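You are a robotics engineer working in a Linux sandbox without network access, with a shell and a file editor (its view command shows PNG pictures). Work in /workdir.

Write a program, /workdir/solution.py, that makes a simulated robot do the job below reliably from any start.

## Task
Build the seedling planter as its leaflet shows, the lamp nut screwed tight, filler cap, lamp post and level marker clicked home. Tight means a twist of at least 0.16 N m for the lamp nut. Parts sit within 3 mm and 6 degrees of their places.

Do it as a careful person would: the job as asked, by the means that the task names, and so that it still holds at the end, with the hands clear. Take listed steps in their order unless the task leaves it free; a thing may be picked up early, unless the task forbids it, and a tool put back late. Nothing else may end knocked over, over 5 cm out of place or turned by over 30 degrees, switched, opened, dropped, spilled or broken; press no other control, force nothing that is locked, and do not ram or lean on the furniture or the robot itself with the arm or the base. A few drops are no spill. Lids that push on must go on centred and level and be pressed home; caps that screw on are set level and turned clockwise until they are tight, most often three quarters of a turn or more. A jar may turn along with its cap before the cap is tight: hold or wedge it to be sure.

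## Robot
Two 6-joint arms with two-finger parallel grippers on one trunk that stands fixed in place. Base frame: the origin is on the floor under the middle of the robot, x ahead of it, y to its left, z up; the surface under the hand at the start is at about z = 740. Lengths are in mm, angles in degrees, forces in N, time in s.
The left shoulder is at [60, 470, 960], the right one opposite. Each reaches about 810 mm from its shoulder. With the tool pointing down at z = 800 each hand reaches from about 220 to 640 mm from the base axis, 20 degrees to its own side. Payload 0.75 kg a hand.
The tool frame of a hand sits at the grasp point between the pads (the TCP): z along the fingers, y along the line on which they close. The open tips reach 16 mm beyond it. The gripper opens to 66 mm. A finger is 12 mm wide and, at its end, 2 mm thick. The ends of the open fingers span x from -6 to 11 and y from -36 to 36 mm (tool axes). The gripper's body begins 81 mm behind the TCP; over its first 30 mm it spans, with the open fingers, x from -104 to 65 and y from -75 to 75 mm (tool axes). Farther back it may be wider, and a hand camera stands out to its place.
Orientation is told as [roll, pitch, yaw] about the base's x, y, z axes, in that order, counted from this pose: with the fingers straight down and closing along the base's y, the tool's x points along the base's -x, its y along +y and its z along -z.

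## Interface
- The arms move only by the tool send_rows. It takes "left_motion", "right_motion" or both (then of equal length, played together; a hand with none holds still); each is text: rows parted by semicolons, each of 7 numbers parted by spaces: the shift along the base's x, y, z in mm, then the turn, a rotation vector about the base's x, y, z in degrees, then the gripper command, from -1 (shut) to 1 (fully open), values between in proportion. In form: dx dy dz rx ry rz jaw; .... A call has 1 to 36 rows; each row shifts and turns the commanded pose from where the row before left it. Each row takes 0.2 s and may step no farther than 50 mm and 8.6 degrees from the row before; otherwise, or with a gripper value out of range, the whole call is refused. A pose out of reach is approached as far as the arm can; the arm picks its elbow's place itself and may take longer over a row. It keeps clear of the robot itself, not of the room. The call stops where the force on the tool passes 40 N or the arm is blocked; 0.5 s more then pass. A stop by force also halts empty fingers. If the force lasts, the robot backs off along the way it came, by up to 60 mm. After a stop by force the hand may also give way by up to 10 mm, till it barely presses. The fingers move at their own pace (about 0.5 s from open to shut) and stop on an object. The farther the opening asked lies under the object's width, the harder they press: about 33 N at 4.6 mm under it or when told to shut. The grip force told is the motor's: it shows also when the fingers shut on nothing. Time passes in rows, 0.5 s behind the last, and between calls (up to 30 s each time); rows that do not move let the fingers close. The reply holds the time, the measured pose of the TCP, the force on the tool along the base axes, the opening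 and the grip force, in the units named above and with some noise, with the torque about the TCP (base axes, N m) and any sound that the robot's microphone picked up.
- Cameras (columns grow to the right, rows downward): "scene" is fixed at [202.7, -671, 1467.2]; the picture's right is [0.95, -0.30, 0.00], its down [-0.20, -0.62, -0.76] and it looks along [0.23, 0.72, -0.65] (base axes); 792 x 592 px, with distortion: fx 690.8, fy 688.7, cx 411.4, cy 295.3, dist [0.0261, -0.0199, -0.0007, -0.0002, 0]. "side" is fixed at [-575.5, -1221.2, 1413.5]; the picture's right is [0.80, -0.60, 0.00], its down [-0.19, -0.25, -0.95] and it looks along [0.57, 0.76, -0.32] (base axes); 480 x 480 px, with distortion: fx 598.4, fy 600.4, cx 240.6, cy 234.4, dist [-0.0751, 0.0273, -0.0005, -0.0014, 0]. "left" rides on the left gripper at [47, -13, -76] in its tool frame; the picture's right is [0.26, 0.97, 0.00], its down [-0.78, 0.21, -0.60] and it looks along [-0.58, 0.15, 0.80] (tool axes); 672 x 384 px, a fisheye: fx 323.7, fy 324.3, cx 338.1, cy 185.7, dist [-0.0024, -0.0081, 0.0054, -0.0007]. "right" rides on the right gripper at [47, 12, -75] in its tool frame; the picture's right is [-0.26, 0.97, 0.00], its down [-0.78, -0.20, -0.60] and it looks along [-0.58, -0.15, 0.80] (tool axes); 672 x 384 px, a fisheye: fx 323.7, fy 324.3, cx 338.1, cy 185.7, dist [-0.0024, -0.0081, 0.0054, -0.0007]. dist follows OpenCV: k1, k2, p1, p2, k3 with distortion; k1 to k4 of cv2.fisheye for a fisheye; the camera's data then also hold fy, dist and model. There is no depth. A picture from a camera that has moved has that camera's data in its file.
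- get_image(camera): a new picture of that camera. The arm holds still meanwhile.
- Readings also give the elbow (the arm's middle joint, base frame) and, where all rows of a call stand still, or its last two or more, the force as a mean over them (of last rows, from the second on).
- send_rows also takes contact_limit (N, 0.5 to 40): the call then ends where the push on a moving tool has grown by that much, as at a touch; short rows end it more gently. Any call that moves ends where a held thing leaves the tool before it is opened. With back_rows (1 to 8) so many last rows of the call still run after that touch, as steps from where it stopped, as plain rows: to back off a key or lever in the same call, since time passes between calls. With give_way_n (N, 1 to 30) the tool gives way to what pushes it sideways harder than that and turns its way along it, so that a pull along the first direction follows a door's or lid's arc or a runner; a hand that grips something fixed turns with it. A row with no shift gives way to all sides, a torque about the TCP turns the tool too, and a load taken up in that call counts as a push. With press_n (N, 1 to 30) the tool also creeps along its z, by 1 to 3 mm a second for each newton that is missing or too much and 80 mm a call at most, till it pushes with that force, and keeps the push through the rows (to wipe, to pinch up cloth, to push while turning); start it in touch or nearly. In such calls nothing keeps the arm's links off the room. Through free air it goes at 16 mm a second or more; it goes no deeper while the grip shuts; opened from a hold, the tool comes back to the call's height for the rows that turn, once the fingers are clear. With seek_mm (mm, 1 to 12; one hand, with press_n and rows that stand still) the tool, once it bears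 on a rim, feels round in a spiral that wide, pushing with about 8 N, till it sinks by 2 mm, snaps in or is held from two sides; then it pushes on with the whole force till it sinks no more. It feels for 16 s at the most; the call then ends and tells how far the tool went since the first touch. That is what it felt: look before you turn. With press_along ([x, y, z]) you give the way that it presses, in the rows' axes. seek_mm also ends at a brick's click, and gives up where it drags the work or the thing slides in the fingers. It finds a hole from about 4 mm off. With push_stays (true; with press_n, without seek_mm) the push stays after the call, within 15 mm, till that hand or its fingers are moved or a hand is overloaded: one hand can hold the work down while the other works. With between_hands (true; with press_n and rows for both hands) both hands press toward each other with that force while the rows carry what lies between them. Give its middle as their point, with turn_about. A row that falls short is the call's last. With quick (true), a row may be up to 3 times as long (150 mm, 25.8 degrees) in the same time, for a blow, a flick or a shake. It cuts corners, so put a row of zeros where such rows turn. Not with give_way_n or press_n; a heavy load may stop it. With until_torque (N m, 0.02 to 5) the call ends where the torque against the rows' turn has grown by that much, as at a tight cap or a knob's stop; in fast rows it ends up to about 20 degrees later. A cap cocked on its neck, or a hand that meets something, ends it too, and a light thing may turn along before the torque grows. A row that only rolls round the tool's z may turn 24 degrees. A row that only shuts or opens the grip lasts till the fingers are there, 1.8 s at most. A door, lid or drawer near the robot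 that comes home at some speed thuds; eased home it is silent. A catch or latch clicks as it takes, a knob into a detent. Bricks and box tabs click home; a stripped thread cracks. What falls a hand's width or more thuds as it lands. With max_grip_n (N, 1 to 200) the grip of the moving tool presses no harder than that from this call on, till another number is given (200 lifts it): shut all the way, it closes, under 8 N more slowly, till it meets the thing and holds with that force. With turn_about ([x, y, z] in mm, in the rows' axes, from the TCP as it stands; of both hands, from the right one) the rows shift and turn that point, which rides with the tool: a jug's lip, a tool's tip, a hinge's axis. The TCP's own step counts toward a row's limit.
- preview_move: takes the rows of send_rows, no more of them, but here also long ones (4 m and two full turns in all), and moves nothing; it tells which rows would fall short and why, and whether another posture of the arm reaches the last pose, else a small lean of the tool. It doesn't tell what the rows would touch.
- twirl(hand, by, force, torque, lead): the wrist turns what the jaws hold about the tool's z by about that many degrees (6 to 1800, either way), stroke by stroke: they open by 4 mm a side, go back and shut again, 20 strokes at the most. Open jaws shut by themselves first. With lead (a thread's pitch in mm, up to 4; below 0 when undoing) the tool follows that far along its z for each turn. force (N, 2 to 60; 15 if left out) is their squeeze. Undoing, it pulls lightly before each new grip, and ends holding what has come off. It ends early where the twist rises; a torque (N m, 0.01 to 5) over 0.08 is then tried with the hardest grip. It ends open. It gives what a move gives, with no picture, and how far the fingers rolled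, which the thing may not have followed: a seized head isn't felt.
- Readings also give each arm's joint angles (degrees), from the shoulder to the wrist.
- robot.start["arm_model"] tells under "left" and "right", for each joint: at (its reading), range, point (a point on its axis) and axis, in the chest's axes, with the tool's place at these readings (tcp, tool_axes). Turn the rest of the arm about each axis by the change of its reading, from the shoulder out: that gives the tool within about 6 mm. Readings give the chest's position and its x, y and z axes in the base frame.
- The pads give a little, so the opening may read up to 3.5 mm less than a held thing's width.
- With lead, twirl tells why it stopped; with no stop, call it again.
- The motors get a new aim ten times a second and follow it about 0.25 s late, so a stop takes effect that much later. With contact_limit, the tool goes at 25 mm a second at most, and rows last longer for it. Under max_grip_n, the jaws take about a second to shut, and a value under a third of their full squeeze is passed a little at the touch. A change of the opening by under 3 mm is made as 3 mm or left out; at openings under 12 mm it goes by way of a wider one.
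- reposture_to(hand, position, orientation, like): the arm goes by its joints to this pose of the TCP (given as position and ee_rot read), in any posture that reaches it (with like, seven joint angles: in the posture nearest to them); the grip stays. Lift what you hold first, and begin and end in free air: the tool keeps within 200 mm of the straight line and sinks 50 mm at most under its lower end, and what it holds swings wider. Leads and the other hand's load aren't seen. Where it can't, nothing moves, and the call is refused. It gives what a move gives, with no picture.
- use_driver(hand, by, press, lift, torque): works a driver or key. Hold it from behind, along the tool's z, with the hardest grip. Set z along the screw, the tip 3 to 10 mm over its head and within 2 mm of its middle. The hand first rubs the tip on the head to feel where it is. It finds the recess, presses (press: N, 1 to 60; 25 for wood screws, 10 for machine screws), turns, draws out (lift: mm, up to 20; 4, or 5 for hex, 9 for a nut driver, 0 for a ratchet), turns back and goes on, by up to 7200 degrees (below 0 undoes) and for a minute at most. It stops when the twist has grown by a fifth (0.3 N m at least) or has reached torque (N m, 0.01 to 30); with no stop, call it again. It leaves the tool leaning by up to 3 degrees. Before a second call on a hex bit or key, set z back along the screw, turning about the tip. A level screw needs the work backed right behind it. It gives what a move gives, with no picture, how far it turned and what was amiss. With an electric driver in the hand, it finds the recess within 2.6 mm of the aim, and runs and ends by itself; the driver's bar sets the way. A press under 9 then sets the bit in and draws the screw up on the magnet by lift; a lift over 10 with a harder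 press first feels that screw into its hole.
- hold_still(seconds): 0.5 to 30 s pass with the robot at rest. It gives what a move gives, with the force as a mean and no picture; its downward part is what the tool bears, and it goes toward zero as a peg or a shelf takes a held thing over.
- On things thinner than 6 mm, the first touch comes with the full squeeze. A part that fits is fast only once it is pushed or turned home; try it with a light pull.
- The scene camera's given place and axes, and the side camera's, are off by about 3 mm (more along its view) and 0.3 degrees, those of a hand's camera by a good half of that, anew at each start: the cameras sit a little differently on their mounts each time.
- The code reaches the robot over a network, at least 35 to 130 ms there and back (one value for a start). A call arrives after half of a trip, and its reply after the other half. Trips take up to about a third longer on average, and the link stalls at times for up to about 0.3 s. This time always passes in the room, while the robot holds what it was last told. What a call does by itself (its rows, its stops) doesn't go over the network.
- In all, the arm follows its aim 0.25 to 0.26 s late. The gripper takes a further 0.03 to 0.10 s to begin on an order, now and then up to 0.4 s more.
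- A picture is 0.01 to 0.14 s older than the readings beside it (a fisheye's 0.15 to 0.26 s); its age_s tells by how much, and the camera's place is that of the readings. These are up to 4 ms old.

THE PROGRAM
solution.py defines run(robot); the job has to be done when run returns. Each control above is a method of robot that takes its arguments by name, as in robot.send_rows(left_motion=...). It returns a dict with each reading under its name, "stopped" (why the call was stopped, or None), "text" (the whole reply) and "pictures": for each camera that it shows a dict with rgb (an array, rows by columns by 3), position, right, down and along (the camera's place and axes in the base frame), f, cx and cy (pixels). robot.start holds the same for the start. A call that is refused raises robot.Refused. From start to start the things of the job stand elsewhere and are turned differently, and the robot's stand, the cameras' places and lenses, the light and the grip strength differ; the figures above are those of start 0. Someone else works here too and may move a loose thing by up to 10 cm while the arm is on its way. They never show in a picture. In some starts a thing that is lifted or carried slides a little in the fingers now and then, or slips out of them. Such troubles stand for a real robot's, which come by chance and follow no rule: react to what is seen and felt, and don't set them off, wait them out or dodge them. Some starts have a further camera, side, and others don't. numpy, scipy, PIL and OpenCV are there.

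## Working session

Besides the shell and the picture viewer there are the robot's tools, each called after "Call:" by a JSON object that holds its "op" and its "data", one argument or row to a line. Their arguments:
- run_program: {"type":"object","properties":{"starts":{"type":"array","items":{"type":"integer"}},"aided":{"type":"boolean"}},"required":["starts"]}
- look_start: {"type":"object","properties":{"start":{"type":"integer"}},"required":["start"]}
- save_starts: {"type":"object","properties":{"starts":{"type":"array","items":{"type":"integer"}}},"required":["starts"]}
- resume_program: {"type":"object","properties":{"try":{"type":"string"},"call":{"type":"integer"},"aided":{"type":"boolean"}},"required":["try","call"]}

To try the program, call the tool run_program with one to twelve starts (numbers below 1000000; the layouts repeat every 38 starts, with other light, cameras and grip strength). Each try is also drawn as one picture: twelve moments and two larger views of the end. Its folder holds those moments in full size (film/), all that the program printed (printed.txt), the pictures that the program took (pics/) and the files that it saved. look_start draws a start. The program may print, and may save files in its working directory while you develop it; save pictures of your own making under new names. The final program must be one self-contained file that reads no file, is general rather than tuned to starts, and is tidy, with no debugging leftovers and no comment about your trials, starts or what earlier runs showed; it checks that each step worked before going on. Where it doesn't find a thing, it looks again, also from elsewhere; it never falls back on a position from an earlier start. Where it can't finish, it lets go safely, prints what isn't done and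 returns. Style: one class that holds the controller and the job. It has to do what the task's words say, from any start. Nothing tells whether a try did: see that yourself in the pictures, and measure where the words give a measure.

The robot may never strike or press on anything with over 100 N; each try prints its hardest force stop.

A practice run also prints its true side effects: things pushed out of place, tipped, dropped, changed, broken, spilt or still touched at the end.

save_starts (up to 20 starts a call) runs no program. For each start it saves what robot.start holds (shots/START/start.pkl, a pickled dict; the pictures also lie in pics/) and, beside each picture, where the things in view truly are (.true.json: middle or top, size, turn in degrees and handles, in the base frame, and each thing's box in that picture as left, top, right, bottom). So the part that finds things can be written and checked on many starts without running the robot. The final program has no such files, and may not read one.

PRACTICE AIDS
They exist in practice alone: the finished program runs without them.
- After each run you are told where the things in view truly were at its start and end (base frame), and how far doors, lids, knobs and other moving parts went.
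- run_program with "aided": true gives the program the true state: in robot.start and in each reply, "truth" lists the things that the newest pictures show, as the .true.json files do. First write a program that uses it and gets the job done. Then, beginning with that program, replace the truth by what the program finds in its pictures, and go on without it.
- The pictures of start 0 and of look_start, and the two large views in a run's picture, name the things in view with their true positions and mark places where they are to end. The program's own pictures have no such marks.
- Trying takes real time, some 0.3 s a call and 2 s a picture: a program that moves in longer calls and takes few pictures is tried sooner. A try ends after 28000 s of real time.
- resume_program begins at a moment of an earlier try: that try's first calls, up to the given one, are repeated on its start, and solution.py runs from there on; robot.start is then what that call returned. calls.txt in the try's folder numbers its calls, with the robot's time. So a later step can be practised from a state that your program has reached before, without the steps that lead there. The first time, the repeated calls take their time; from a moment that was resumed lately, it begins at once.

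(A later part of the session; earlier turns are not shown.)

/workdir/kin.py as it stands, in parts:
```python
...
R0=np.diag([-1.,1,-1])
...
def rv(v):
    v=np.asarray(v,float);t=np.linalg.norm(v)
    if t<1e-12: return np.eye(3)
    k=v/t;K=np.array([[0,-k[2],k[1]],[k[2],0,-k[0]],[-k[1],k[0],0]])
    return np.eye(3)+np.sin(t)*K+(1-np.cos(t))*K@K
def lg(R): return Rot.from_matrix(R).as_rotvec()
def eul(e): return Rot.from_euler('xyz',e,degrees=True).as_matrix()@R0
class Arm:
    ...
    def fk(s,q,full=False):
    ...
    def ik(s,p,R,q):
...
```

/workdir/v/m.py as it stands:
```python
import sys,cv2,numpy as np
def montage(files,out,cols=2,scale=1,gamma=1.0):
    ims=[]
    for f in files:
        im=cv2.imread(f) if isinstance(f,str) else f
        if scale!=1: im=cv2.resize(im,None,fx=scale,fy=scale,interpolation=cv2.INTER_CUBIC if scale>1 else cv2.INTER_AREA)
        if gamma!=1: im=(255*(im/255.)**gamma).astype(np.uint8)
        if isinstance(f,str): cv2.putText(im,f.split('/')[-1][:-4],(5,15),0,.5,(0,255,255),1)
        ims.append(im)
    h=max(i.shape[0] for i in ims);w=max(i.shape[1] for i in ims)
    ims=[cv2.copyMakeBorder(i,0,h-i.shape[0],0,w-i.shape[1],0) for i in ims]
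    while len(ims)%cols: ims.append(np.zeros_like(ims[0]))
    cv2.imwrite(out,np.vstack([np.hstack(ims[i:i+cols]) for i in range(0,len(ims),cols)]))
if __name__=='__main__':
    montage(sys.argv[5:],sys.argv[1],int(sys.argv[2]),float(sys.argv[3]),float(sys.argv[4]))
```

```bash
cd /workdir; cat > dev.py <<'E'
import sys;sys.path.insert(0,'/workdir')
from kin import *
import pickle
class Dev:
    def __init__(s,robot):
        s.robot=robot;s.r=robot.start;s.log=[dict(tag='start',r=robot.start)]
        s.A={h:Arm(robot.start['arm_model'][h]) for h in('left','right')}
        s.cmd={h:(np.array(robot.start[h+'_position']),eul(robot.start[h+'_ee_rot'])) for h in s.A}
        s.jaw={h:1 for h in s.A}
    def q(s,h): return np.array(s.r[h+'_joint angles'])[J]
    def go(s,h,p,R,jaw=None,n=None,hold=0,speed=35,**kw):
        if jaw is not None: s.jaw[h]=jaw
        p0,R0_=s.cmd[h];d=np.round(np.array(p)-p0,3);w=np.degrees(lg(R@R0_.T))
        n=n or int(max(np.linalg.norm(d)/speed,np.linalg.norm(w)/8))+1
        rows=[list(d/n)+list(w/n)+[s.jaw[h]]]*n+[[0]*6+[s.jaw[h]]]*hold
        s.r=r=s.robot.send_rows(**{h+'_motion':';'.join(' '.join('%.4f'%v for v in w) for w in rows)},**kw)
        s.cmd[h]=(np.array(p,float),R)
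        s.log.append(dict(tag='go',h=h,cmd=s.cmd[h],r=r))
        if r['stopped']: print('STOP',h,p,r['stopped'],r[h+'_position'],r[h+'_ee_rot'])
        return r
    def goq(s,h,q,**kw): return s.go(h,*s.A[h].fk(q),**kw)
    def pic(s,c):
        r=s.robot.get_image(camera=c);s.log.append(dict(tag='pic',h=c,pic=r['pictures'][c],r=s.r));return r
    def save(s): pickle.dump(s.log,open('log.pkl','wb'))
def ypose(yaw,tilt=0,roll=0): return rv([0,0,np.radians(yaw)])@rv([0,-np.radians(tilt),0])@rv([np.radians(roll),0,0])@R0
E
cat > solution.py <<'E'
import sys;sys.path.insert(0,'/workdir')
from dev import *
def run(robot):
    d=Dev(robot);h='left'
    d.go('right',[300,-300,1000],ypose(0))
    d.go(h,[440,270,880],ypose(0),hold=2);d.pic(h)
    q,_=d.A[h].ik(*d.cmd[h],d.q(h))
    sg=np.array([.5,1,-1,1,1,1])
    for k,s in enumerate([.5]*8+[-.5]*16+[.5]*10+[.1]*6):
        q=q+s*sg
        d.goq(h,q,n=1,hold=1)
        if k%2 and k<34: d.pic(h)
    for k in range(4): d.goq(h,q,n=1,hold=5)
    for jaw in(.6,.2,-.2,-.6,-1,1):
        d.goq(h,q,n=1,hold=3,jaw=jaw);d.pic(h)
    rng=np.random.default_rng(0)
    for k in range(30):
        yaw=rng.uniform(-120,120);tilt=rng.uniform(0,25)*(abs(yaw)<50);z=rng.uniform(850,940)
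        p=np.array([520,280,0])-(z-740)*(.35+tilt/50)*np.array([np.cos(np.radians(yaw)),np.sin(np.radians(yaw)),0])+[rng.uniform(-60,0),rng.uniform(-20,20),z]
        qq,e=d.A[h].ik(p,ypose(yaw,tilt),d.q(h))
        if e>.1 or qq[2]<30: continue
        d.go(h,p,ypose(yaw,tilt),hold=1);d.pic(h)
    d.save()
E
```

```text
(no output)
```

Call:
{"op": "run_program", "data": {
  "starts": [1]
}}

```text
start 1: the program ran to its end; ended at 141 s after 136 calls; force stops 0; side effects: none; picture: runs/005_start1/film.png
truly, at the start (base frame, mm): planter trough middle [574.0, 36.0, 771.0], turned -99.0 degrees; water pump middle [397.0, 163.0, 765.0], turned -114.0 degrees; level float middle [413.0, 79.0, 782.0], turned -77.0 degrees; planter deck middle [548.0, 278.0, 757.0], turned 5.0 degrees; net pot middle [342.0, 301.0, 760.0], turned -106.0 degrees; seedling plug middle [372.0, 385.0, 770.0], turned -111.0 degrees; grow dome middle [338.0, -269.0, 760.0], turned -130.0 degrees; net pot middle [489.0, 405.0, 760.0], turned -110.0 degrees; seedling plug middle [528.0, 489.0, 770.0], turned -38.0 degrees; grow dome middle [416.0, -371.0, 760.0], turned -126.0 degrees; net pot middle [596.0, 399.0, 760.0], turned -66.0 degrees; seedling plug middle [607.0, 509.0, 770.0], turned -2.0 degrees; grow dome middle [567.0, -377.0, 760.0], turned -73.0 degrees; net pot middle [777.0, 364.0, 760.0], turned -95.0 degrees; seedling plug middle [694.0, 472.0, 770.0], turned 53.0 degrees; grow dome middle [752.0, -351.0, 760.0], turned -87.0 degrees
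truly, at the end (base frame, mm): planter trough middle [574.0, 36.0, 771.0], turned -99.0 degrees; water pump middle [397.0, 163.0, 765.0], turned -114.0 degrees; level float middle [413.0, 79.0, 782.0], turned -77.0 degrees; planter deck middle [548.0, 278.0, 757.0], turned 5.0 degrees; net pot middle [342.0, 301.0, 760.0], turned -106.0 degrees; seedling plug middle [372.0, 385.0, 770.0], turned -111.0 degrees; grow dome middle [338.0, -269.0, 760.0], turned -130.0 degrees; net pot middle [489.0, 405.0, 760.0], turned -110.0 degrees; seedling plug middle [528.0, 489.0, 770.0], turned -38.0 degrees; grow dome middle [416.0, -371.0, 760.0], turned -126.0 degrees; net pot middle [596.0, 399.0, 760.0], turned -66.0 degrees; seedling plug middle [607.0, 509.0, 770.0], turned -2.0 degrees; grow dome middle [567.0, -377.0, 760.0], turned -73.0 degrees; net pot middle [777.0, 364.0, 760.0], turned -95.0 degrees; seedling plug middle [694.0, 472.0, 770.0], turned 53.0 degrees; grow dome middle [752.0, -351.0, 760.0], turned -87.0 degrees
```

```bash
cd /workdir; cat > v/k2.py <<'E'
import sys;sys.path.insert(0,'/workdir')
from kin import *
import pickle
np.set_printoptions(precision=2,suppress=True,linewidth=200)
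log=pickle.load(open(sys.argv[1]+'/log.pkl','rb'))
st=log[0]['r']
A={h:Arm(st['arm_model'][h]) for h in('left','right')}
last={h:A[h].at for h in A}
q0=None
for l in log:
    if l['tag']!='go' or l['h']!='left': continue
    h=l['h'];r=l['r']
    q=np.array(r[h+'_joint angles'])[J]
    q,_=A[h].ik(np.array(r[h+'_position']),eul(r[h+'_ee_rot']),q)
    qc,err=A[h].ik(*l['cmd'],q)
    if q0 is None:q0=qc
    print('%.1f'%r['time_s'],'dq',q-last[h],'qc-q',qc-q,'F',r.get(h+'_mean force',r[h+'_contact_force']),r[h+'_finger_gap']);last[h]=q
E
python3 v/k2.py runs/005_start1
```

```text
4.0 dq [-12.84  11.91  17.05   0.05 -30.19 -12.62] qc-q [-0.11  1.3  -0.62 -0.13 -0.05 -0.24] F [2.01, -1.49, 5.3] 65.9
5.2 dq [-0.04  0.63  0.03  0.72 -0.09 -0.07] qc-q [ 0.18  1.17 -1.15 -0.36  0.55  0.33] F [-9.3, 3.9, 2.1] 65.9
6.2 dq [ 0.3   0.24 -0.01  0.26 -0.02  0.58] qc-q [ 0.13  1.43 -1.64 -0.12  1.07  0.25] F [-7.3, 4.9, 1.9] 65.9
7.3 dq [ 0.26  0.78 -0.83  0.25  1.06  0.56] qc-q [ 0.12  1.15 -1.3   0.13  0.5   0.19] F [-13.2, 7.4, -0.3] 65.9
8.4 dq [ 0.33  0.48 -0.44  0.51  0.49  0.81] qc-q [ 0.04  1.17 -1.36  0.12  0.51 -0.12] F [-12.3, 8.2, -0.2] 65.9
9.5 dq [ 0.22  0.42 -0.27  0.3   0.27  0.49] qc-q [ 0.07  1.26 -1.59  0.31  0.74 -0.11] F [-12.2, 7.6, -0.8] 65.9
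10.6 dq [ 0.15  0.64 -0.82  0.88  0.85  0.3 ] qc-q [ 0.17  1.11 -1.27 -0.06  0.38  0.09] F [-12.2, 7.1, -0.5] 65.9
11.7 dq [ 0.33  0.5  -0.44  0.27  0.25  0.62] qc-q [ 0.08  1.11 -1.33  0.17  0.64 -0.03] F [-13.5, 8.3, 0.1] 65.9
12.7 dq [ 0.16  0.47 -0.36  0.65  0.57  0.3 ] qc-q [ 0.18  1.14 -1.47  0.02  0.56  0.18] F [-12.6, 8.3, 0.9] 65.9
13.9 dq [ 0.   -0.01 -0.02 -0.29 -0.15 -0.28] qc-q [-0.08  0.65 -0.95 -0.19  0.21 -0.04] F [0.5, -1.0, 2.5] 65.9
14.9 dq [-0.27 -0.01  0.33 -0.32 -0.71 -0.56] qc-q [-0.06  0.16 -0.78 -0.37  0.42  0.01] F [8.1, -4.8, 1.5] 65.9
16.1 dq [-0.32  0.04  0.16 -0.29 -0.15 -0.61] qc-q [ 0.01 -0.38 -0.44 -0.58  0.07  0.12] F [10.4, -6.4, 0.6] 65.9
17.1 dq [-0.13 -0.03  0.38 -0.82 -0.37 -0.19] qc-q [-0.11 -0.85 -0.31 -0.26 -0.06 -0.19] F [12.0, -7.0, -1.0] 65.9
18.2 dq [-0.19 -0.39  0.93 -0.7  -0.75 -0.5 ] qc-q [-0.18 -0.97 -0.74 -0.06  0.19 -0.19] F [15.4, -8.5, -2.6] 65.9
19.3 dq [-0.4  -0.39  0.33 -0.08 -0.6  -0.76] qc-q [-0.02 -1.08 -0.57 -0.48  0.29  0.07] F [14.8, -8.4, -3.1] 65.9
20.4 dq [-0.18 -0.47  0.27 -0.59 -0.09 -0.31] qc-q [-0.09 -1.12 -0.35 -0.39 -0.11 -0.12] F [14.4, -8.2, -3.1] 65.9
21.4 dq [-0.23 -0.37  0.37 -0.59 -0.28 -0.45] qc-q [-0.11 -1.24 -0.21 -0.3  -0.33 -0.16] F [14.9, -9.0, -2.4] 65.9
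22.6 dq [-0.43 -0.62  0.78 -0.14 -0.79 -0.77] qc-q [ 0.07 -1.12 -0.49 -0.67 -0.04  0.1 ] F [14.3, -8.6, -3.1] 65.9
23.6 dq [-0.07 -0.65  0.66 -0.98 -0.81 -0.19] qc-q [-0.11 -0.97 -0.65 -0.18  0.27 -0.2 ] F [14.1, -9.2, -3.0] 65.9
24.8 dq [-0.26 -0.37  0.29 -0.51 -0.16 -0.31] qc-q [-0.1  -1.11 -0.45 -0.17 -0.08 -0.4 ] F [14.2, -7.8, -2.5] 65.9
25.8 dq [-0.32 -0.55  0.57 -0.45 -0.63 -0.98] qc-q [-0.03 -1.06 -0.52 -0.22  0.05  0.08] F [14.7, -6.7, -2.2] 65.9
26.9 dq [-0.14 -0.34  0.32 -0.45 -0.36 -0.31] qc-q [-0.14 -1.21 -0.34 -0.27 -0.08 -0.11] F [14.4, -8.2, -2.3] 65.9
28.0 dq [-0.29 -0.38  0.28 -0.34 -0.32 -0.41] qc-q [-0.1  -1.33 -0.12 -0.43 -0.26 -0.2 ] F [14.7, -8.2, -2.7] 65.9
29.1 dq [-0.21 -0.6   0.66 -0.78 -0.67 -0.59] qc-q [-0.14 -1.23 -0.28 -0.15 -0.09 -0.11] F [15.2, -7.2, -1.9] 65.9
30.1 dq [-0.53 -0.62  0.59  0.08 -0.68 -0.95] qc-q [ 0.14 -1.1  -0.37 -0.73  0.09  0.34] F [14.9, -8.4, -1.6] 65.9
31.3 dq [ 0.01 -0.05  0.07  0.11 -0.06 -0.04] qc-q [ 0.38 -0.56 -0.93 -0.34  0.65  0.89] F [5.9, -2.4, -4.2] 65.9
32.3 dq [ 0.29  0.01 -0.05  0.66  0.47  0.63] qc-q [ 0.34 -0.07 -1.38 -0.5   0.68  0.76] F [-4.7, 3.1, -5.6] 65.9
33.5 dq [ 0.32 -0.01 -0.41  0.13  0.49  0.64] qc-q [ 0.26  0.44 -1.48 -0.14  0.69  0.62] F [-7.6, 5.3, -3.0] 65.9
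34.5 dq [ 0.27 -0.   -0.59  0.54  0.51  0.77] qc-q [ 0.24  0.94 -1.38 -0.18  0.68  0.34] F [-9.2, 5.2, -0.8] 65.9
35.6 dq [ 0.23  0.32 -0.63  0.33  0.73  0.45] qc-q [ 0.27  1.12 -1.26 -0.01  0.45  0.4 ] F [-11.4, 7.3, -2.1] 65.9
36.7 dq [ 0.33  0.38 -0.3   0.28  0.25  0.59] qc-q [ 0.19  1.24 -1.46  0.21  0.7   0.31] F [-11.9, 7.3, -0.4] 65.9
37.8 dq [ 0.23  0.65 -0.85  0.9   0.92  0.29] qc-q [ 0.21  1.09 -1.11 -0.19  0.27  0.52] F [-12.8, 6.4, -0.7] 65.9
38.8 dq [ 0.27  0.37 -0.27  0.2   0.26  0.57] qc-q [ 0.19  1.22 -1.33  0.11  0.51  0.44] F [-11.6, 7.9, -1.6] 65.9
40.0 dq [ 0.23  0.74 -0.74  0.72  0.8   0.4 ] qc-q [ 0.21  0.98 -1.09 -0.11  0.21  0.54] F [-12.7, 7.6, -0.9] 65.9
41.0 dq [ 0.28  0.29 -0.29  0.32  0.3   0.53] qc-q [ 0.18  1.2  -1.3   0.07  0.42  0.51] F [-12.1, 6.6, -1.4] 65.9
42.2 dq [ 0.2   0.13 -0.12  0.01 -0.02  0.69] qc-q [ 0.03  1.17 -1.29  0.16  0.54 -0.09] F [-12.0, 7.0, 0.2] 65.9
43.2 dq [ 0.02  0.18 -0.2   0.32  0.32 -0.02] qc-q [ 0.07  1.09 -1.19 -0.06  0.32  0.03] F [-13.4, 6.6, -1.3] 65.9
44.2 dq [ 0.01  0.12 -0.11  0.05  0.08 -0.02] qc-q [ 0.11  1.07 -1.18 -0.01  0.34  0.15] F [-12.9, 7.7, -0.9] 65.9
45.2 dq [ 0.03 -0.01  0.   -0.05 -0.07  0.06] qc-q [ 0.13  1.18 -1.28  0.14  0.52  0.19] F [-12.1, 7.9, -0.3] 65.9
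46.3 dq [ 0.13  0.28 -0.34  0.32  0.35  0.29] qc-q [ 0.05  1.   -1.04 -0.08  0.27  0.01] F [-11.1, 6.9, -1.0] 65.9
47.3 dq [ 0.01  0.04 -0.08 -0.    0.04  0.01] qc-q [ 0.09  1.07 -1.06  0.02  0.33  0.1 ] F [-5.9, 3.7, 0.9] 65.9
49.1 dq [ 0.01  0.03 -0.03  0.   -0.    0.01] qc-q [ 0.09  1.03 -1.03  0.02  0.33  0.09] F [-5.56, 3.58, 1.96] 65.9
50.9 dq [ 0.02  0.04 -0.04 -0.    0.01 -0.08] qc-q [ 0.07  0.99 -0.99  0.02  0.32  0.17] F [-5.14, 3.38, 1.88] 65.9
52.8 dq [-0.02  0.01  0.05  0.   -0.06 -0.02] qc-q [ 0.09  0.98 -1.03  0.02  0.38  0.2 ] F [-4.38, 2.96, 2.2] 65.9
54.6 dq [ 0.01  0.03 -0.03  0.   -0.    0.01] qc-q [ 0.09  0.95 -1.01  0.02  0.38  0.19] F [-4.23, 2.96, 2.15] 65.9
56.0 dq [ 0.01  0.01 -0.04 -0.    0.03  0.01] qc-q [ 0.08  0.94 -0.96  0.02  0.35  0.19] F [-8.25, 4.95, 0.13] 52.9
57.7 dq [ 0.08  0.02 -0.06  0.    0.03  0.08] qc-q [ 0.    0.91 -0.9   0.02  0.32  0.11] F [-5.52, 3.68, 0.5] 40.0
59.5 dq [-0.01  0.02 -0.02 -0.   -0.01 -0.01] qc-q [ 0.01  0.89 -0.88  0.02  0.32  0.12] F [-5.41, 3.16, 0.81] 25.9
61.2 dq [ 0.02  0.    0.02  0.   -0.02  0.02] qc-q [-0.01  0.89 -0.9   0.02  0.35  0.1 ] F [-2.04, 1.53, 1.34] 13.0
62.8 dq [-0.01  0.02 -0.02 -0.   -0.01 -0.01] qc-q [-0.    0.87 -0.89  0.02  0.35  0.11] F [-5.07, 2.68, 0.89] 0.0
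64.8 dq [0. 0. 0. 0. 0. 0.] qc-q [-0.    0.87 -0.89  0.02  0.35  0.11] F [-5.51, 3.18, 0.94] 65.5
66.7 dq [  4.89  -1.44  10.3   -9.73 -11.01  41.78] qc-q [-0.15 -1.2  -0.31  0.4  -0.12 -0.29] F [13.0, -7.8, -3.7] 65.5
69.5 dq [ -4.92  10.86 -33.93   6.69  24.48  56.53] qc-q [-0.71  0.36 -0.45  1.47 -0.51 -0.68] F [-17.7, 8.7, -3.6] 65.5
71.0 dq [  4.24  -6.72  11.67   0.38  -3.37 -18.34] qc-q [-0.44 -2.05  0.7   1.1  -0.82 -1.09] F [16.3, -9.2, -1.3] 65.5
76.0 dq [ -14.24   -3.42   10.62    2.29   -6.99 -168.78] qc-q [ 0.35 -1.58  0.56 -1.27 -1.32  0.63] F [14.1, -5.6, -1.8] 65.5
78.0 dq [ -2.93   6.95 -15.97  -0.23   8.21 -38.22] qc-q [ 0.2  -0.08  0.44 -1.04 -1.91  0.4 ] F [-17.8, 5.0, -1.6] 65.5
81.3 dq [  0.32 -45.62  57.98   9.03 -36.92  79.07] qc-q [ 0.89 -0.26  0.19 -2.27 -1.14  2.41] F [13.0, -2.8, -0.1] 65.5
84.3 dq [ 19.32  43.54 -43.74 -21.93  21.89 104.99] qc-q [-0.33  1.11 -1.73  0.96  0.71 -0.88] F [-11.4, 9.1, -0.4] 65.5
87.6 dq [ -21.92  -19.47   17.19   20.93   -4.49 -122.92] qc-q [ 0.47 -1.25  0.14 -1.26 -0.88  0.97] F [10.6, -2.6, -4.6] 65.5
90.2 dq [ 22.74   4.21  -2.83 -16.68   1.37  93.75] qc-q [-0.16  1.51 -1.58  0.09  0.8  -0.24] F [-10.4, 7.6, -0.9] 65.5
93.2 dq [ -5.31  15.24 -24.49   6.33  15.32  67.56] qc-q [-0.89  0.52 -0.32  1.36 -0.96 -1.14] F [-13.0, 5.9, -0.8] 65.5
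94.9 dq [  3.91  -1.59   1.09   0.31   1.46 -20.09] qc-q [-0.45 -1.52 -0.07  1.05 -0.11 -1.47] F [15.2, -9.2, -2.0] 65.5
99.9 dq [ -15.33   -4.27    7.96    2.01   -2.63 -169.19] qc-q [ 0.26 -1.75  0.46 -1.05 -1.46  0.28] F [15.3, -5.6, -1.0] 65.5
102.4 dq [  5.16  -0.03  12.64  -0.24 -19.25  65.63] qc-q [ 0.27 -0.38 -0.5  -0.97 -0.16  0.96] F [10.7, -4.6, -1.3] 65.5
105.2 dq [ 14.56  -1.3  -14.53  -6.44  19.47  81.07] qc-q [-0.33  0.16 -1.04  0.55  0.31 -0.51] F [-6.8, 7.2, -4.4] 65.5
106.8 dq [  7.02   0.25  12.88 -22.11 -14.1   10.03] qc-q [-0.32 -0.67 -0.32  0.64 -0.29 -0.86] F [8.7, -7.8, -1.2] 65.5
109.1 dq [-20.52 -21.54  16.55  25.98  -8.4  -83.43] qc-q [ 0.05 -0.89  0.17 -0.9   0.01  0.48] F [12.5, -7.9, -1.9] 65.5
112.3 dq [  4.89  31.6  -39.79   0.49  23.04  84.17] qc-q [-0.56  0.69 -0.94  1.36 -0.   -1.13] F [-14.0, 10.0, -2.6] 65.5
113.6 dq [ 2.63 -8.51  9.33  0.52  0.62 -2.72] qc-q [-0.35 -1.77  0.24  0.84 -0.16 -1.15] F [14.5, -9.0, -1.4] 65.5
115.8 dq [ -7.93  15.91 -12.71  -0.48  -3.72  38.08] qc-q [-0.74  0.36 -0.6   1.31 -0.97 -1.25] F [-15.6, 7.5, 0.5] 65.5
117.3 dq [  2.17   2.99 -22.05   0.07  19.04   9.05] qc-q [-0.37 -0.43  0.56  1.23 -1.31 -0.6 ] F [-20.3, 11.7, -4.4] 65.5
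121.3 dq [   1.31  -25.98   47.45   -0.99  -26.63 -112.05] qc-q [-0.1  -0.86 -0.64 -0.45  0.25 -0.34] F [14.2, -8.9, -0.3] 65.5
122.8 dq [ 10.27 -13.26  15.02  -7.35  -3.66  27.86] qc-q [-0.15 -0.64 -0.14 -0.21 -0.34 -0.2 ] F [11.7, -8.6, -0.2] 65.5
124.4 dq [ -6.72  12.14 -14.49   8.4    7.54   6.87] qc-q [-0.63  1.18 -1.17  0.51  0.37 -0.7 ] F [-11.7, 7.0, -2.2] 65.5
126.4 dq [  5.81   0.28  16.6  -26.23 -31.23   2.25] qc-q [-0.02  0.7  -0.37 -0.33 -0.03  0.03] F [5.1, -2.9, 3.3] 65.5
128.5 dq [-18.93 -11.33  -3.36  32.57  21.72 -82.81] qc-q [ 0.08 -0.83 -0.71 -1.13 -0.54  0.35] F [0.1, -0.1, -10.0] 65.5
130.3 dq [  2.74  17.71 -13.69  -3.8    4.42 -19.5 ] qc-q [ 0.51  0.94 -1.06 -1.44 -0.26  0.44] F [-12.3, 5.7, -0.8] 65.5
133.4 dq [ 20.71  -8.26   5.18 -16.09  -1.14 110.53] qc-q [-0.25 -1.02 -0.94  0.33  0.19 -0.67] F [5.6, -2.8, -5.7] 65.5
135.6 dq [-17.76 -11.63  18.83  12.98 -22.71 -65.03] qc-q [-0.2  -0.4  -0.19 -0.47 -0.44 -0.2 ] F [12.1, -7.3, -2.3] 65.5
137.6 dq [ 19.29   1.25  -8.62 -13.46  18.8   59.29] qc-q [-0.24  1.26 -0.91  0.12  0.17 -0.39] F [-7.0, 9.4, -1.4] 65.5
140.8 dq [-14.2   29.85 -44.74  13.84  23.81  63.64] qc-q [-0.85  0.23 -0.1   1.37 -1.18 -0.94] F [-17.2, 9.0, -2.7] 65.5
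```

```bash
cd /workdir; cat > v/k3.py <<'E'
import sys;sys.path.insert(0,'/workdir')
from kin import *
import pickle
np.set_printoptions(precision=2,suppress=True,linewidth=200)
log=pickle.load(open(sys.argv[1]+'/log.pkl','rb'))
for l in [l for l in log if l['tag']=='go' and l['h']=='left'][:36]:
    h=l['h'];r=l['r']
    print('%.1f'%r['time_s'],l['cmd'][0]-r[h+'_position'],np.degrees(lg(l['cmd'][1]@eul(r[h+'_ee_rot']).T)),r[h+'_joint angles'],r[h+'_elbow'])
E
python3 v/k3.py runs/005_start1 | sed -n '3,9p;14,25p'
```

```text
6.2 [ 3.16 -2.44 -3.14] [0.49 0.71 0.04] [28.1, 20.6, 0.0, 97.1, 1.2, 62.4, 28.4] [202.0, 394.3, 1219.9]
7.3 [ 3.13 -3.21 -2.64] [0.07 0.37 0.12] [28.4, 21.4, 0.0, 96.3, 1.4, 63.5, 29.0] [205.0, 392.2, 1218.1]
8.4 [ 3.68 -2.78 -2.54] [ 0.05  0.33 -0.12] [28.7, 21.9, 0.0, 95.8, 1.9, 64.0, 29.8] [207.0, 390.1, 1216.0]
9.5 [ 3.59 -3.75 -2.13] [-0.06  0.49 -0.06] [28.9, 22.3, 0.0, 95.6, 2.2, 64.2, 30.3] [207.8, 387.9, 1214.9]
10.6 [ 3.37 -3.13 -2.61] [ 0.15  0.17 -0.12] [29.1, 23.0, 0.0, 94.7, 3.0, 65.1, 30.6] [210.1, 386.3, 1212.9]
11.7 [ 2.82 -3.   -2.28] [ 0.06  0.44 -0.07] [29.4, 23.4, 0.0, 94.3, 3.4, 65.3, 31.2] [211.1, 385.1, 1212.1]
12.7 [ 3.54 -3.67 -1.95] [ 0.1   0.22 -0.03] [29.6, 23.9, 0.0, 93.9, 4.0, 65.9, 31.5] [212.9, 383.0, 1210.0]
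18.2 [ 5.33 -1.21 10.56] [-0.69 -1.35 -0.05] [28.7, 23.6, 0.0, 95.7, 1.6, 63.8, 29.3] [212.9, 385.8, 1211.0]
19.3 [ 4.36 -0.44 10.66] [-0.27 -1.4  -0.14] [28.3, 23.2, 0.0, 96.0, 1.5, 63.2, 28.7] [211.9, 387.8, 1212.0]
20.4 [ 4.54 -0.27  9.88] [-0.44 -1.55 -0.21] [28.1, 22.7, 0.0, 96.3, 0.9, 63.1, 28.3] [211.1, 390.2, 1214.0]
21.4 [ 4.6 -0.4 10.2] [-0.6  -1.7  -0.19] [27.9, 22.3, 0.0, 96.7, 0.3, 62.8, 27.9] [209.1, 391.1, 1215.0]
22.6 [ 4.92 -0.84 10.63] [-0.25 -1.75 -0.28] [27.4, 21.7, 0.0, 97.4, 0.2, 62.1, 27.1] [208.1, 393.1, 1216.9]
23.6 [ 4.51 -0.78 10.27] [-0.48 -1.28 -0.18] [27.3, 21.1, 0.0, 98.1, -0.8, 61.2, 26.9] [205.0, 395.0, 1219.0]
24.8 [ 4.57 -0.92 10.31] [-0.6  -1.51 -0.38] [27.1, 20.7, 0.0, 98.4, -1.3, 61.0, 26.5] [204.0, 396.0, 1219.9]
25.8 [ 4.29 -1.18 10.26] [-0.52 -1.44  0.01] [26.8, 20.2, 0.0, 99.0, -1.7, 60.4, 25.6] [202.1, 398.0, 1221.0]
26.9 [ 4.38 -0.13 10.62] [-0.52 -1.56 -0.1 ] [26.6, 19.8, 0.0, 99.3, -2.2, 60.0, 25.3] [200.9, 399.0, 1221.8]
28.0 [ 3.93  0.3  10.48] [-0.41 -1.69 -0.31] [26.4, 19.4, 0.0, 99.6, -2.6, 59.7, 24.9] [200.0, 400.9, 1223.0]
29.1 [ 3.85 -0.27 10.45] [-0.58 -1.49 -0.05] [26.1, 18.8, 0.0, 100.3, -3.3, 59.0, 24.3] [197.0, 403.1, 1225.0]
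30.1 [ 3.53 -0.45 10.02] [-0.04 -1.53 -0.14] [25.6, 18.2, 0.0, 100.9, -3.3, 58.3, 23.4] [195.0, 404.9, 1226.2]
```

```bash
cd /workdir; cat > v/z.py <<'E'
import sys,cv2,numpy as np
def zoom(f,x0,y0,x1,y1,s,gamma=.8,grid=20):
    im=cv2.imread(f) if isinstance(f,str) else f
    im=cv2.resize(im[y0:y1,x0:x1],None,fx=s,fy=s,interpolation=cv2.INTER_CUBIC)
    im=(255*(im/255.)**gamma).astype(np.uint8)
    if grid:
        for x in range((x0//grid+1)*grid,x1,grid):
            X=int((x-x0+.5)*s);cv2.line(im,(X,0),(X,8),(0,255,255));cv2.putText(im,str(x),(X-12,20),0,.4,(0,255,255))
        for y in range((y0//grid+1)*grid,y1,grid):
            Y=int((y-y0+.5)*s);cv2.line(im,(0,Y),(8,Y),(0,255,255));cv2.putText(im,str(y),(10,Y+4),0,.4,(0,255,255))
    return im
if __name__=='__main__':
    a=sys.argv
    cv2.imwrite(a[1],zoom(a[2],*map(int,a[3:7]),float(a[7]),float(a[8]) if len(a)>8 else .8))
E
P=runs/004_start1/pics; python3 v/z.py v/a.jpg $P/008_left.png 100 0 620 384 2.5; python3 v/m.py v/b.jpg 2 1 0.8 $P/022_left.png $P/024_left.png $P/027_left.png $P/053_right.png $P/055_right.png $P/057_right.png
```

```text
(no output)
```

View /workdir/v/a.jpg

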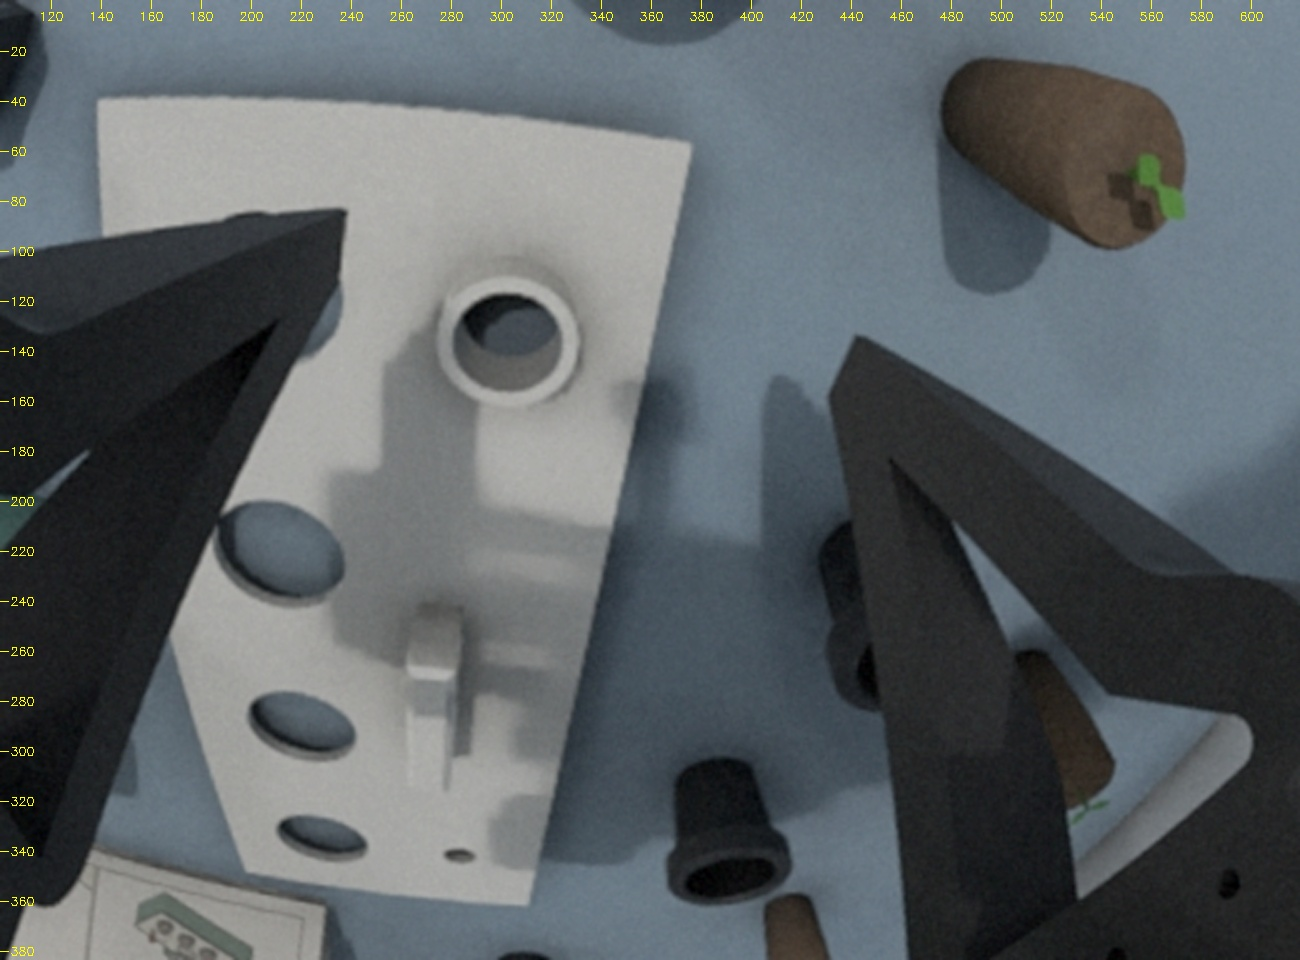

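View /workdir/v/b.jpg

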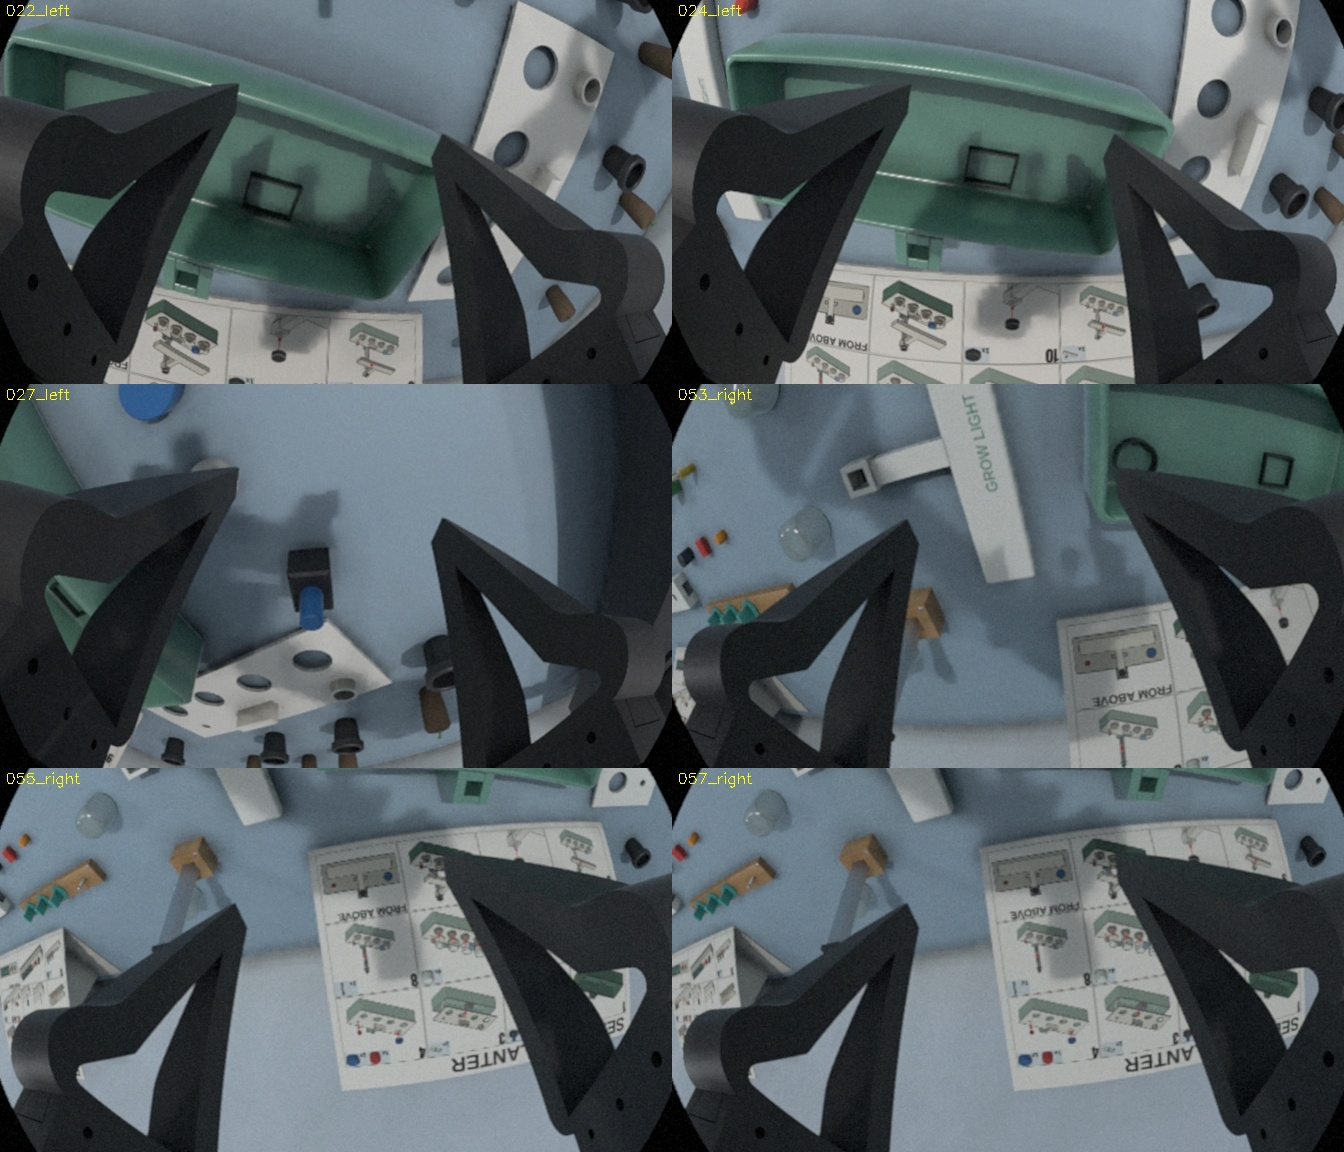

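```bash
cd /workdir; cat > vis.py <<'E'
import numpy as np,cv2,json
from kin import rv,lg
def pose(R=np.eye(3),p=(0,0,0)):
    T=np.eye(4);T[:3,:3]=R;T[:3,3]=p;return T
def inv(T): return pose(T[:3,:3].T,-T[:3,:3].T@T[:3,3])
def app(T,P): return P@T[:3,:3].T+T[:3,3]
def step(v): return pose(rv(v[3:]),v[:3])
def flat(x,y,yaw=0,z=740): return pose(rv([0,0,np.radians(yaw)]),[x,y,z])
class Pic:
    def __init__(s,d):
        s.rgb=d['rgb'];s.d=d;s.f=np.array([d['f'],d['fy']]);s.c=np.array([d['cx'],d['cy']]);s.k=np.array(d['dist']);s.fish=d['model']=='fisheye'
        u,_,v=np.linalg.svd(np.array([d['right'],d['down'],d['along']]).T);s.T=pose(u@v,d['position'])
        s.im=cv2.GaussianBlur(s.rgb.astype(np.float32),(0,0),.7)
    @staticmethod
    def load(f):
        d=json.load(open(f[:-4]+'.json'));d['rgb']=cv2.imread(f)[:,:,::-1].copy();return Pic(d)
    def proj(s,P):
        k=s.k
        if s.fish:
            r=np.hypot(P[...,0],P[...,1])+1e-9;t=np.arctan2(r,P[...,2]);t2=t*t
            return P[...,:2]*(t*(1+t2*(k[0]+t2*(k[1]+t2*(k[2]+t2*k[3]))))/r)[...,None]*s.f+s.c
        x,y=P[...,0]/P[...,2],P[...,1]/P[...,2];r2=np.minimum(x*x+y*y,1.5);g=1+r2*(k[0]+r2*(k[1]+r2*k[4]))
        return np.stack([x*g+2*k[2]*x*y+k[3]*(r2+2*x*x),y*g+k[2]*(r2+2*y*y)+2*k[3]*x*y],-1)*s.f+s.c
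    def ray(s,uv):
        uv=np.asarray(uv,float).reshape(-1,2);m=(uv-s.c)/s.f;k=s.k
        if s.fish:
            td=np.linalg.norm(m,axis=1)+1e-9;t=td.copy()
            for _ in range(6): t2=t*t;t=td/(1+t2*(k[0]+t2*(k[1]+t2*(k[2]+t2*k[3]))))
            return np.c_[m*(np.sin(t)/td)[:,None],np.cos(t)]
        P=np.c_[m,np.ones(len(m))]
        for _ in range(6): P[:,:2]+=(uv-s.proj(P))/s.f
        return P/np.linalg.norm(P,axis=1)[:,None]
    def onplane(s,uv,z,T=None):
        T=s.T if T is None else T;d=s.ray(uv)@T[:3,:3].T
        return T[:3,3]+d*((z-T[2,3])/d[:,2])[:,None]
E
cat > v/g1.py <<'E'
import sys;sys.path.insert(0,'/workdir')
from vis import *
from scipy.optimize import least_squares
np.set_printoptions(precision=1,suppress=True,linewidth=200)
p=Pic.load('runs/004_start1/pics/008_left.png')
P=np.array([[-145,-59,0],[-145,59,0],[145,59,0],[145,-59,0.]]);uv=np.array([(138.5,38.5),(376.5,56.5),(311.5,362),(198,348.5)])
T0=inv(flat(548,278,5,750))@p.T
r=least_squares(lambda v:(p.proj(app(inv(T0@step(v)),P))-uv).ravel(),np.zeros(6));print(r.x[:3],np.degrees(r.x[3:]),r.fun)
T=T0@step(r.x)
print(p.onplane([(186,216),(237,226),(211,200),(213,242),(199,286),(242,296),(211,331),(246,338),(277,341),(289,342),(265,241),(284,241),(290,106),(303,102)],0,T))
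for z in(8,10,12,14):print(z,p.onplane([(274.5,134),(332,138),(303,110.5),(303,163),(281,135),(324,138)],z,T).ravel())
print(p.onplane([(262,267),(281,267),(264,316),(279,316)],24,T))
E
python3 v/g1.py
```

```text
[1.  7.  3.4] [2.1 1.1 1.4] [ 0.   0.1  0.1 -0.1 -0.4  0.   0.4  0.1]
[[ -37.1  -38.7    0. ]
 [ -34.4   -4.9    0. ]
 [ -52.2  -20.5    0. ]
 [ -17.6  -22.1    0. ]
 [  32.9  -39.2    0. ]
 [  37.8   -4.9    0. ]
 [ 101.4  -38.6    0. ]
 [ 105.1   -5.5    0. ]
 [ 104.1   23.6    0. ]
 [ 103.9   34.7    0. ]
 [ -24.4   13.     0. ]
 [ -26.2   25.1    0. ]
 [-114.7   22.1    0. ]
 [-117.5   28.1    0. ]]
8 [-102.5   16.4    8.  -103.9   44.2    8.  -116.1   28.7    8.   -88.3   31.7    8.  -102.3   19.6    8.  -103.3   40.3    8. ]
10 [-103.4   16.6   10.  -104.8   44.    10.  -116.8   28.8   10.   -89.4   31.7   10.  -103.3   19.7   10.  -104.3   40.2   10. ]
12 [-104.3   16.8   12.  -105.7   43.8   12.  -117.5   28.8   12.   -90.5   31.7   12.  -104.2   19.9   12.  -105.2   40.1   12. ]
14 [-105.3   17.    14.  -106.6   43.6   14.  -118.3   28.8   14.   -91.7   31.7   14.  -105.1   20.    14.  -106.1   39.9   14. ]
[[-26.3  14.2  24. ]
 [-28.1  25.3  24. ]
 [ 25.6  15.1  24. ]
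 [ 23.6  25.5  24. ]]
```

```bash
cd /workdir; cat > v/a1.py <<'E'
import sys;sys.path.insert(0,'/workdir');sys.path.insert(0,'/workdir/v')
from vis import *
from z import zoom
import pickle
log=pickle.load(open('runs/005_start1/log.pkl','rb'))
P=[l for l in log if l['tag']=='pic']
print([l['r']['left_finger_gap'] for l in P][17:26])
ims=[zoom(P[i]['pic']['rgb'][:,:,::-1].copy(),0,0,672,384,2,.55,40) for i in (17,20,22)]
cv2.imwrite('v/a.jpg',np.vstack(ims))
E
python3 v/a1.py
```

```text
[65.9, 52.9, 40.0, 25.9, 13.0, 0.0, 65.5, 65.5, 65.5]
```

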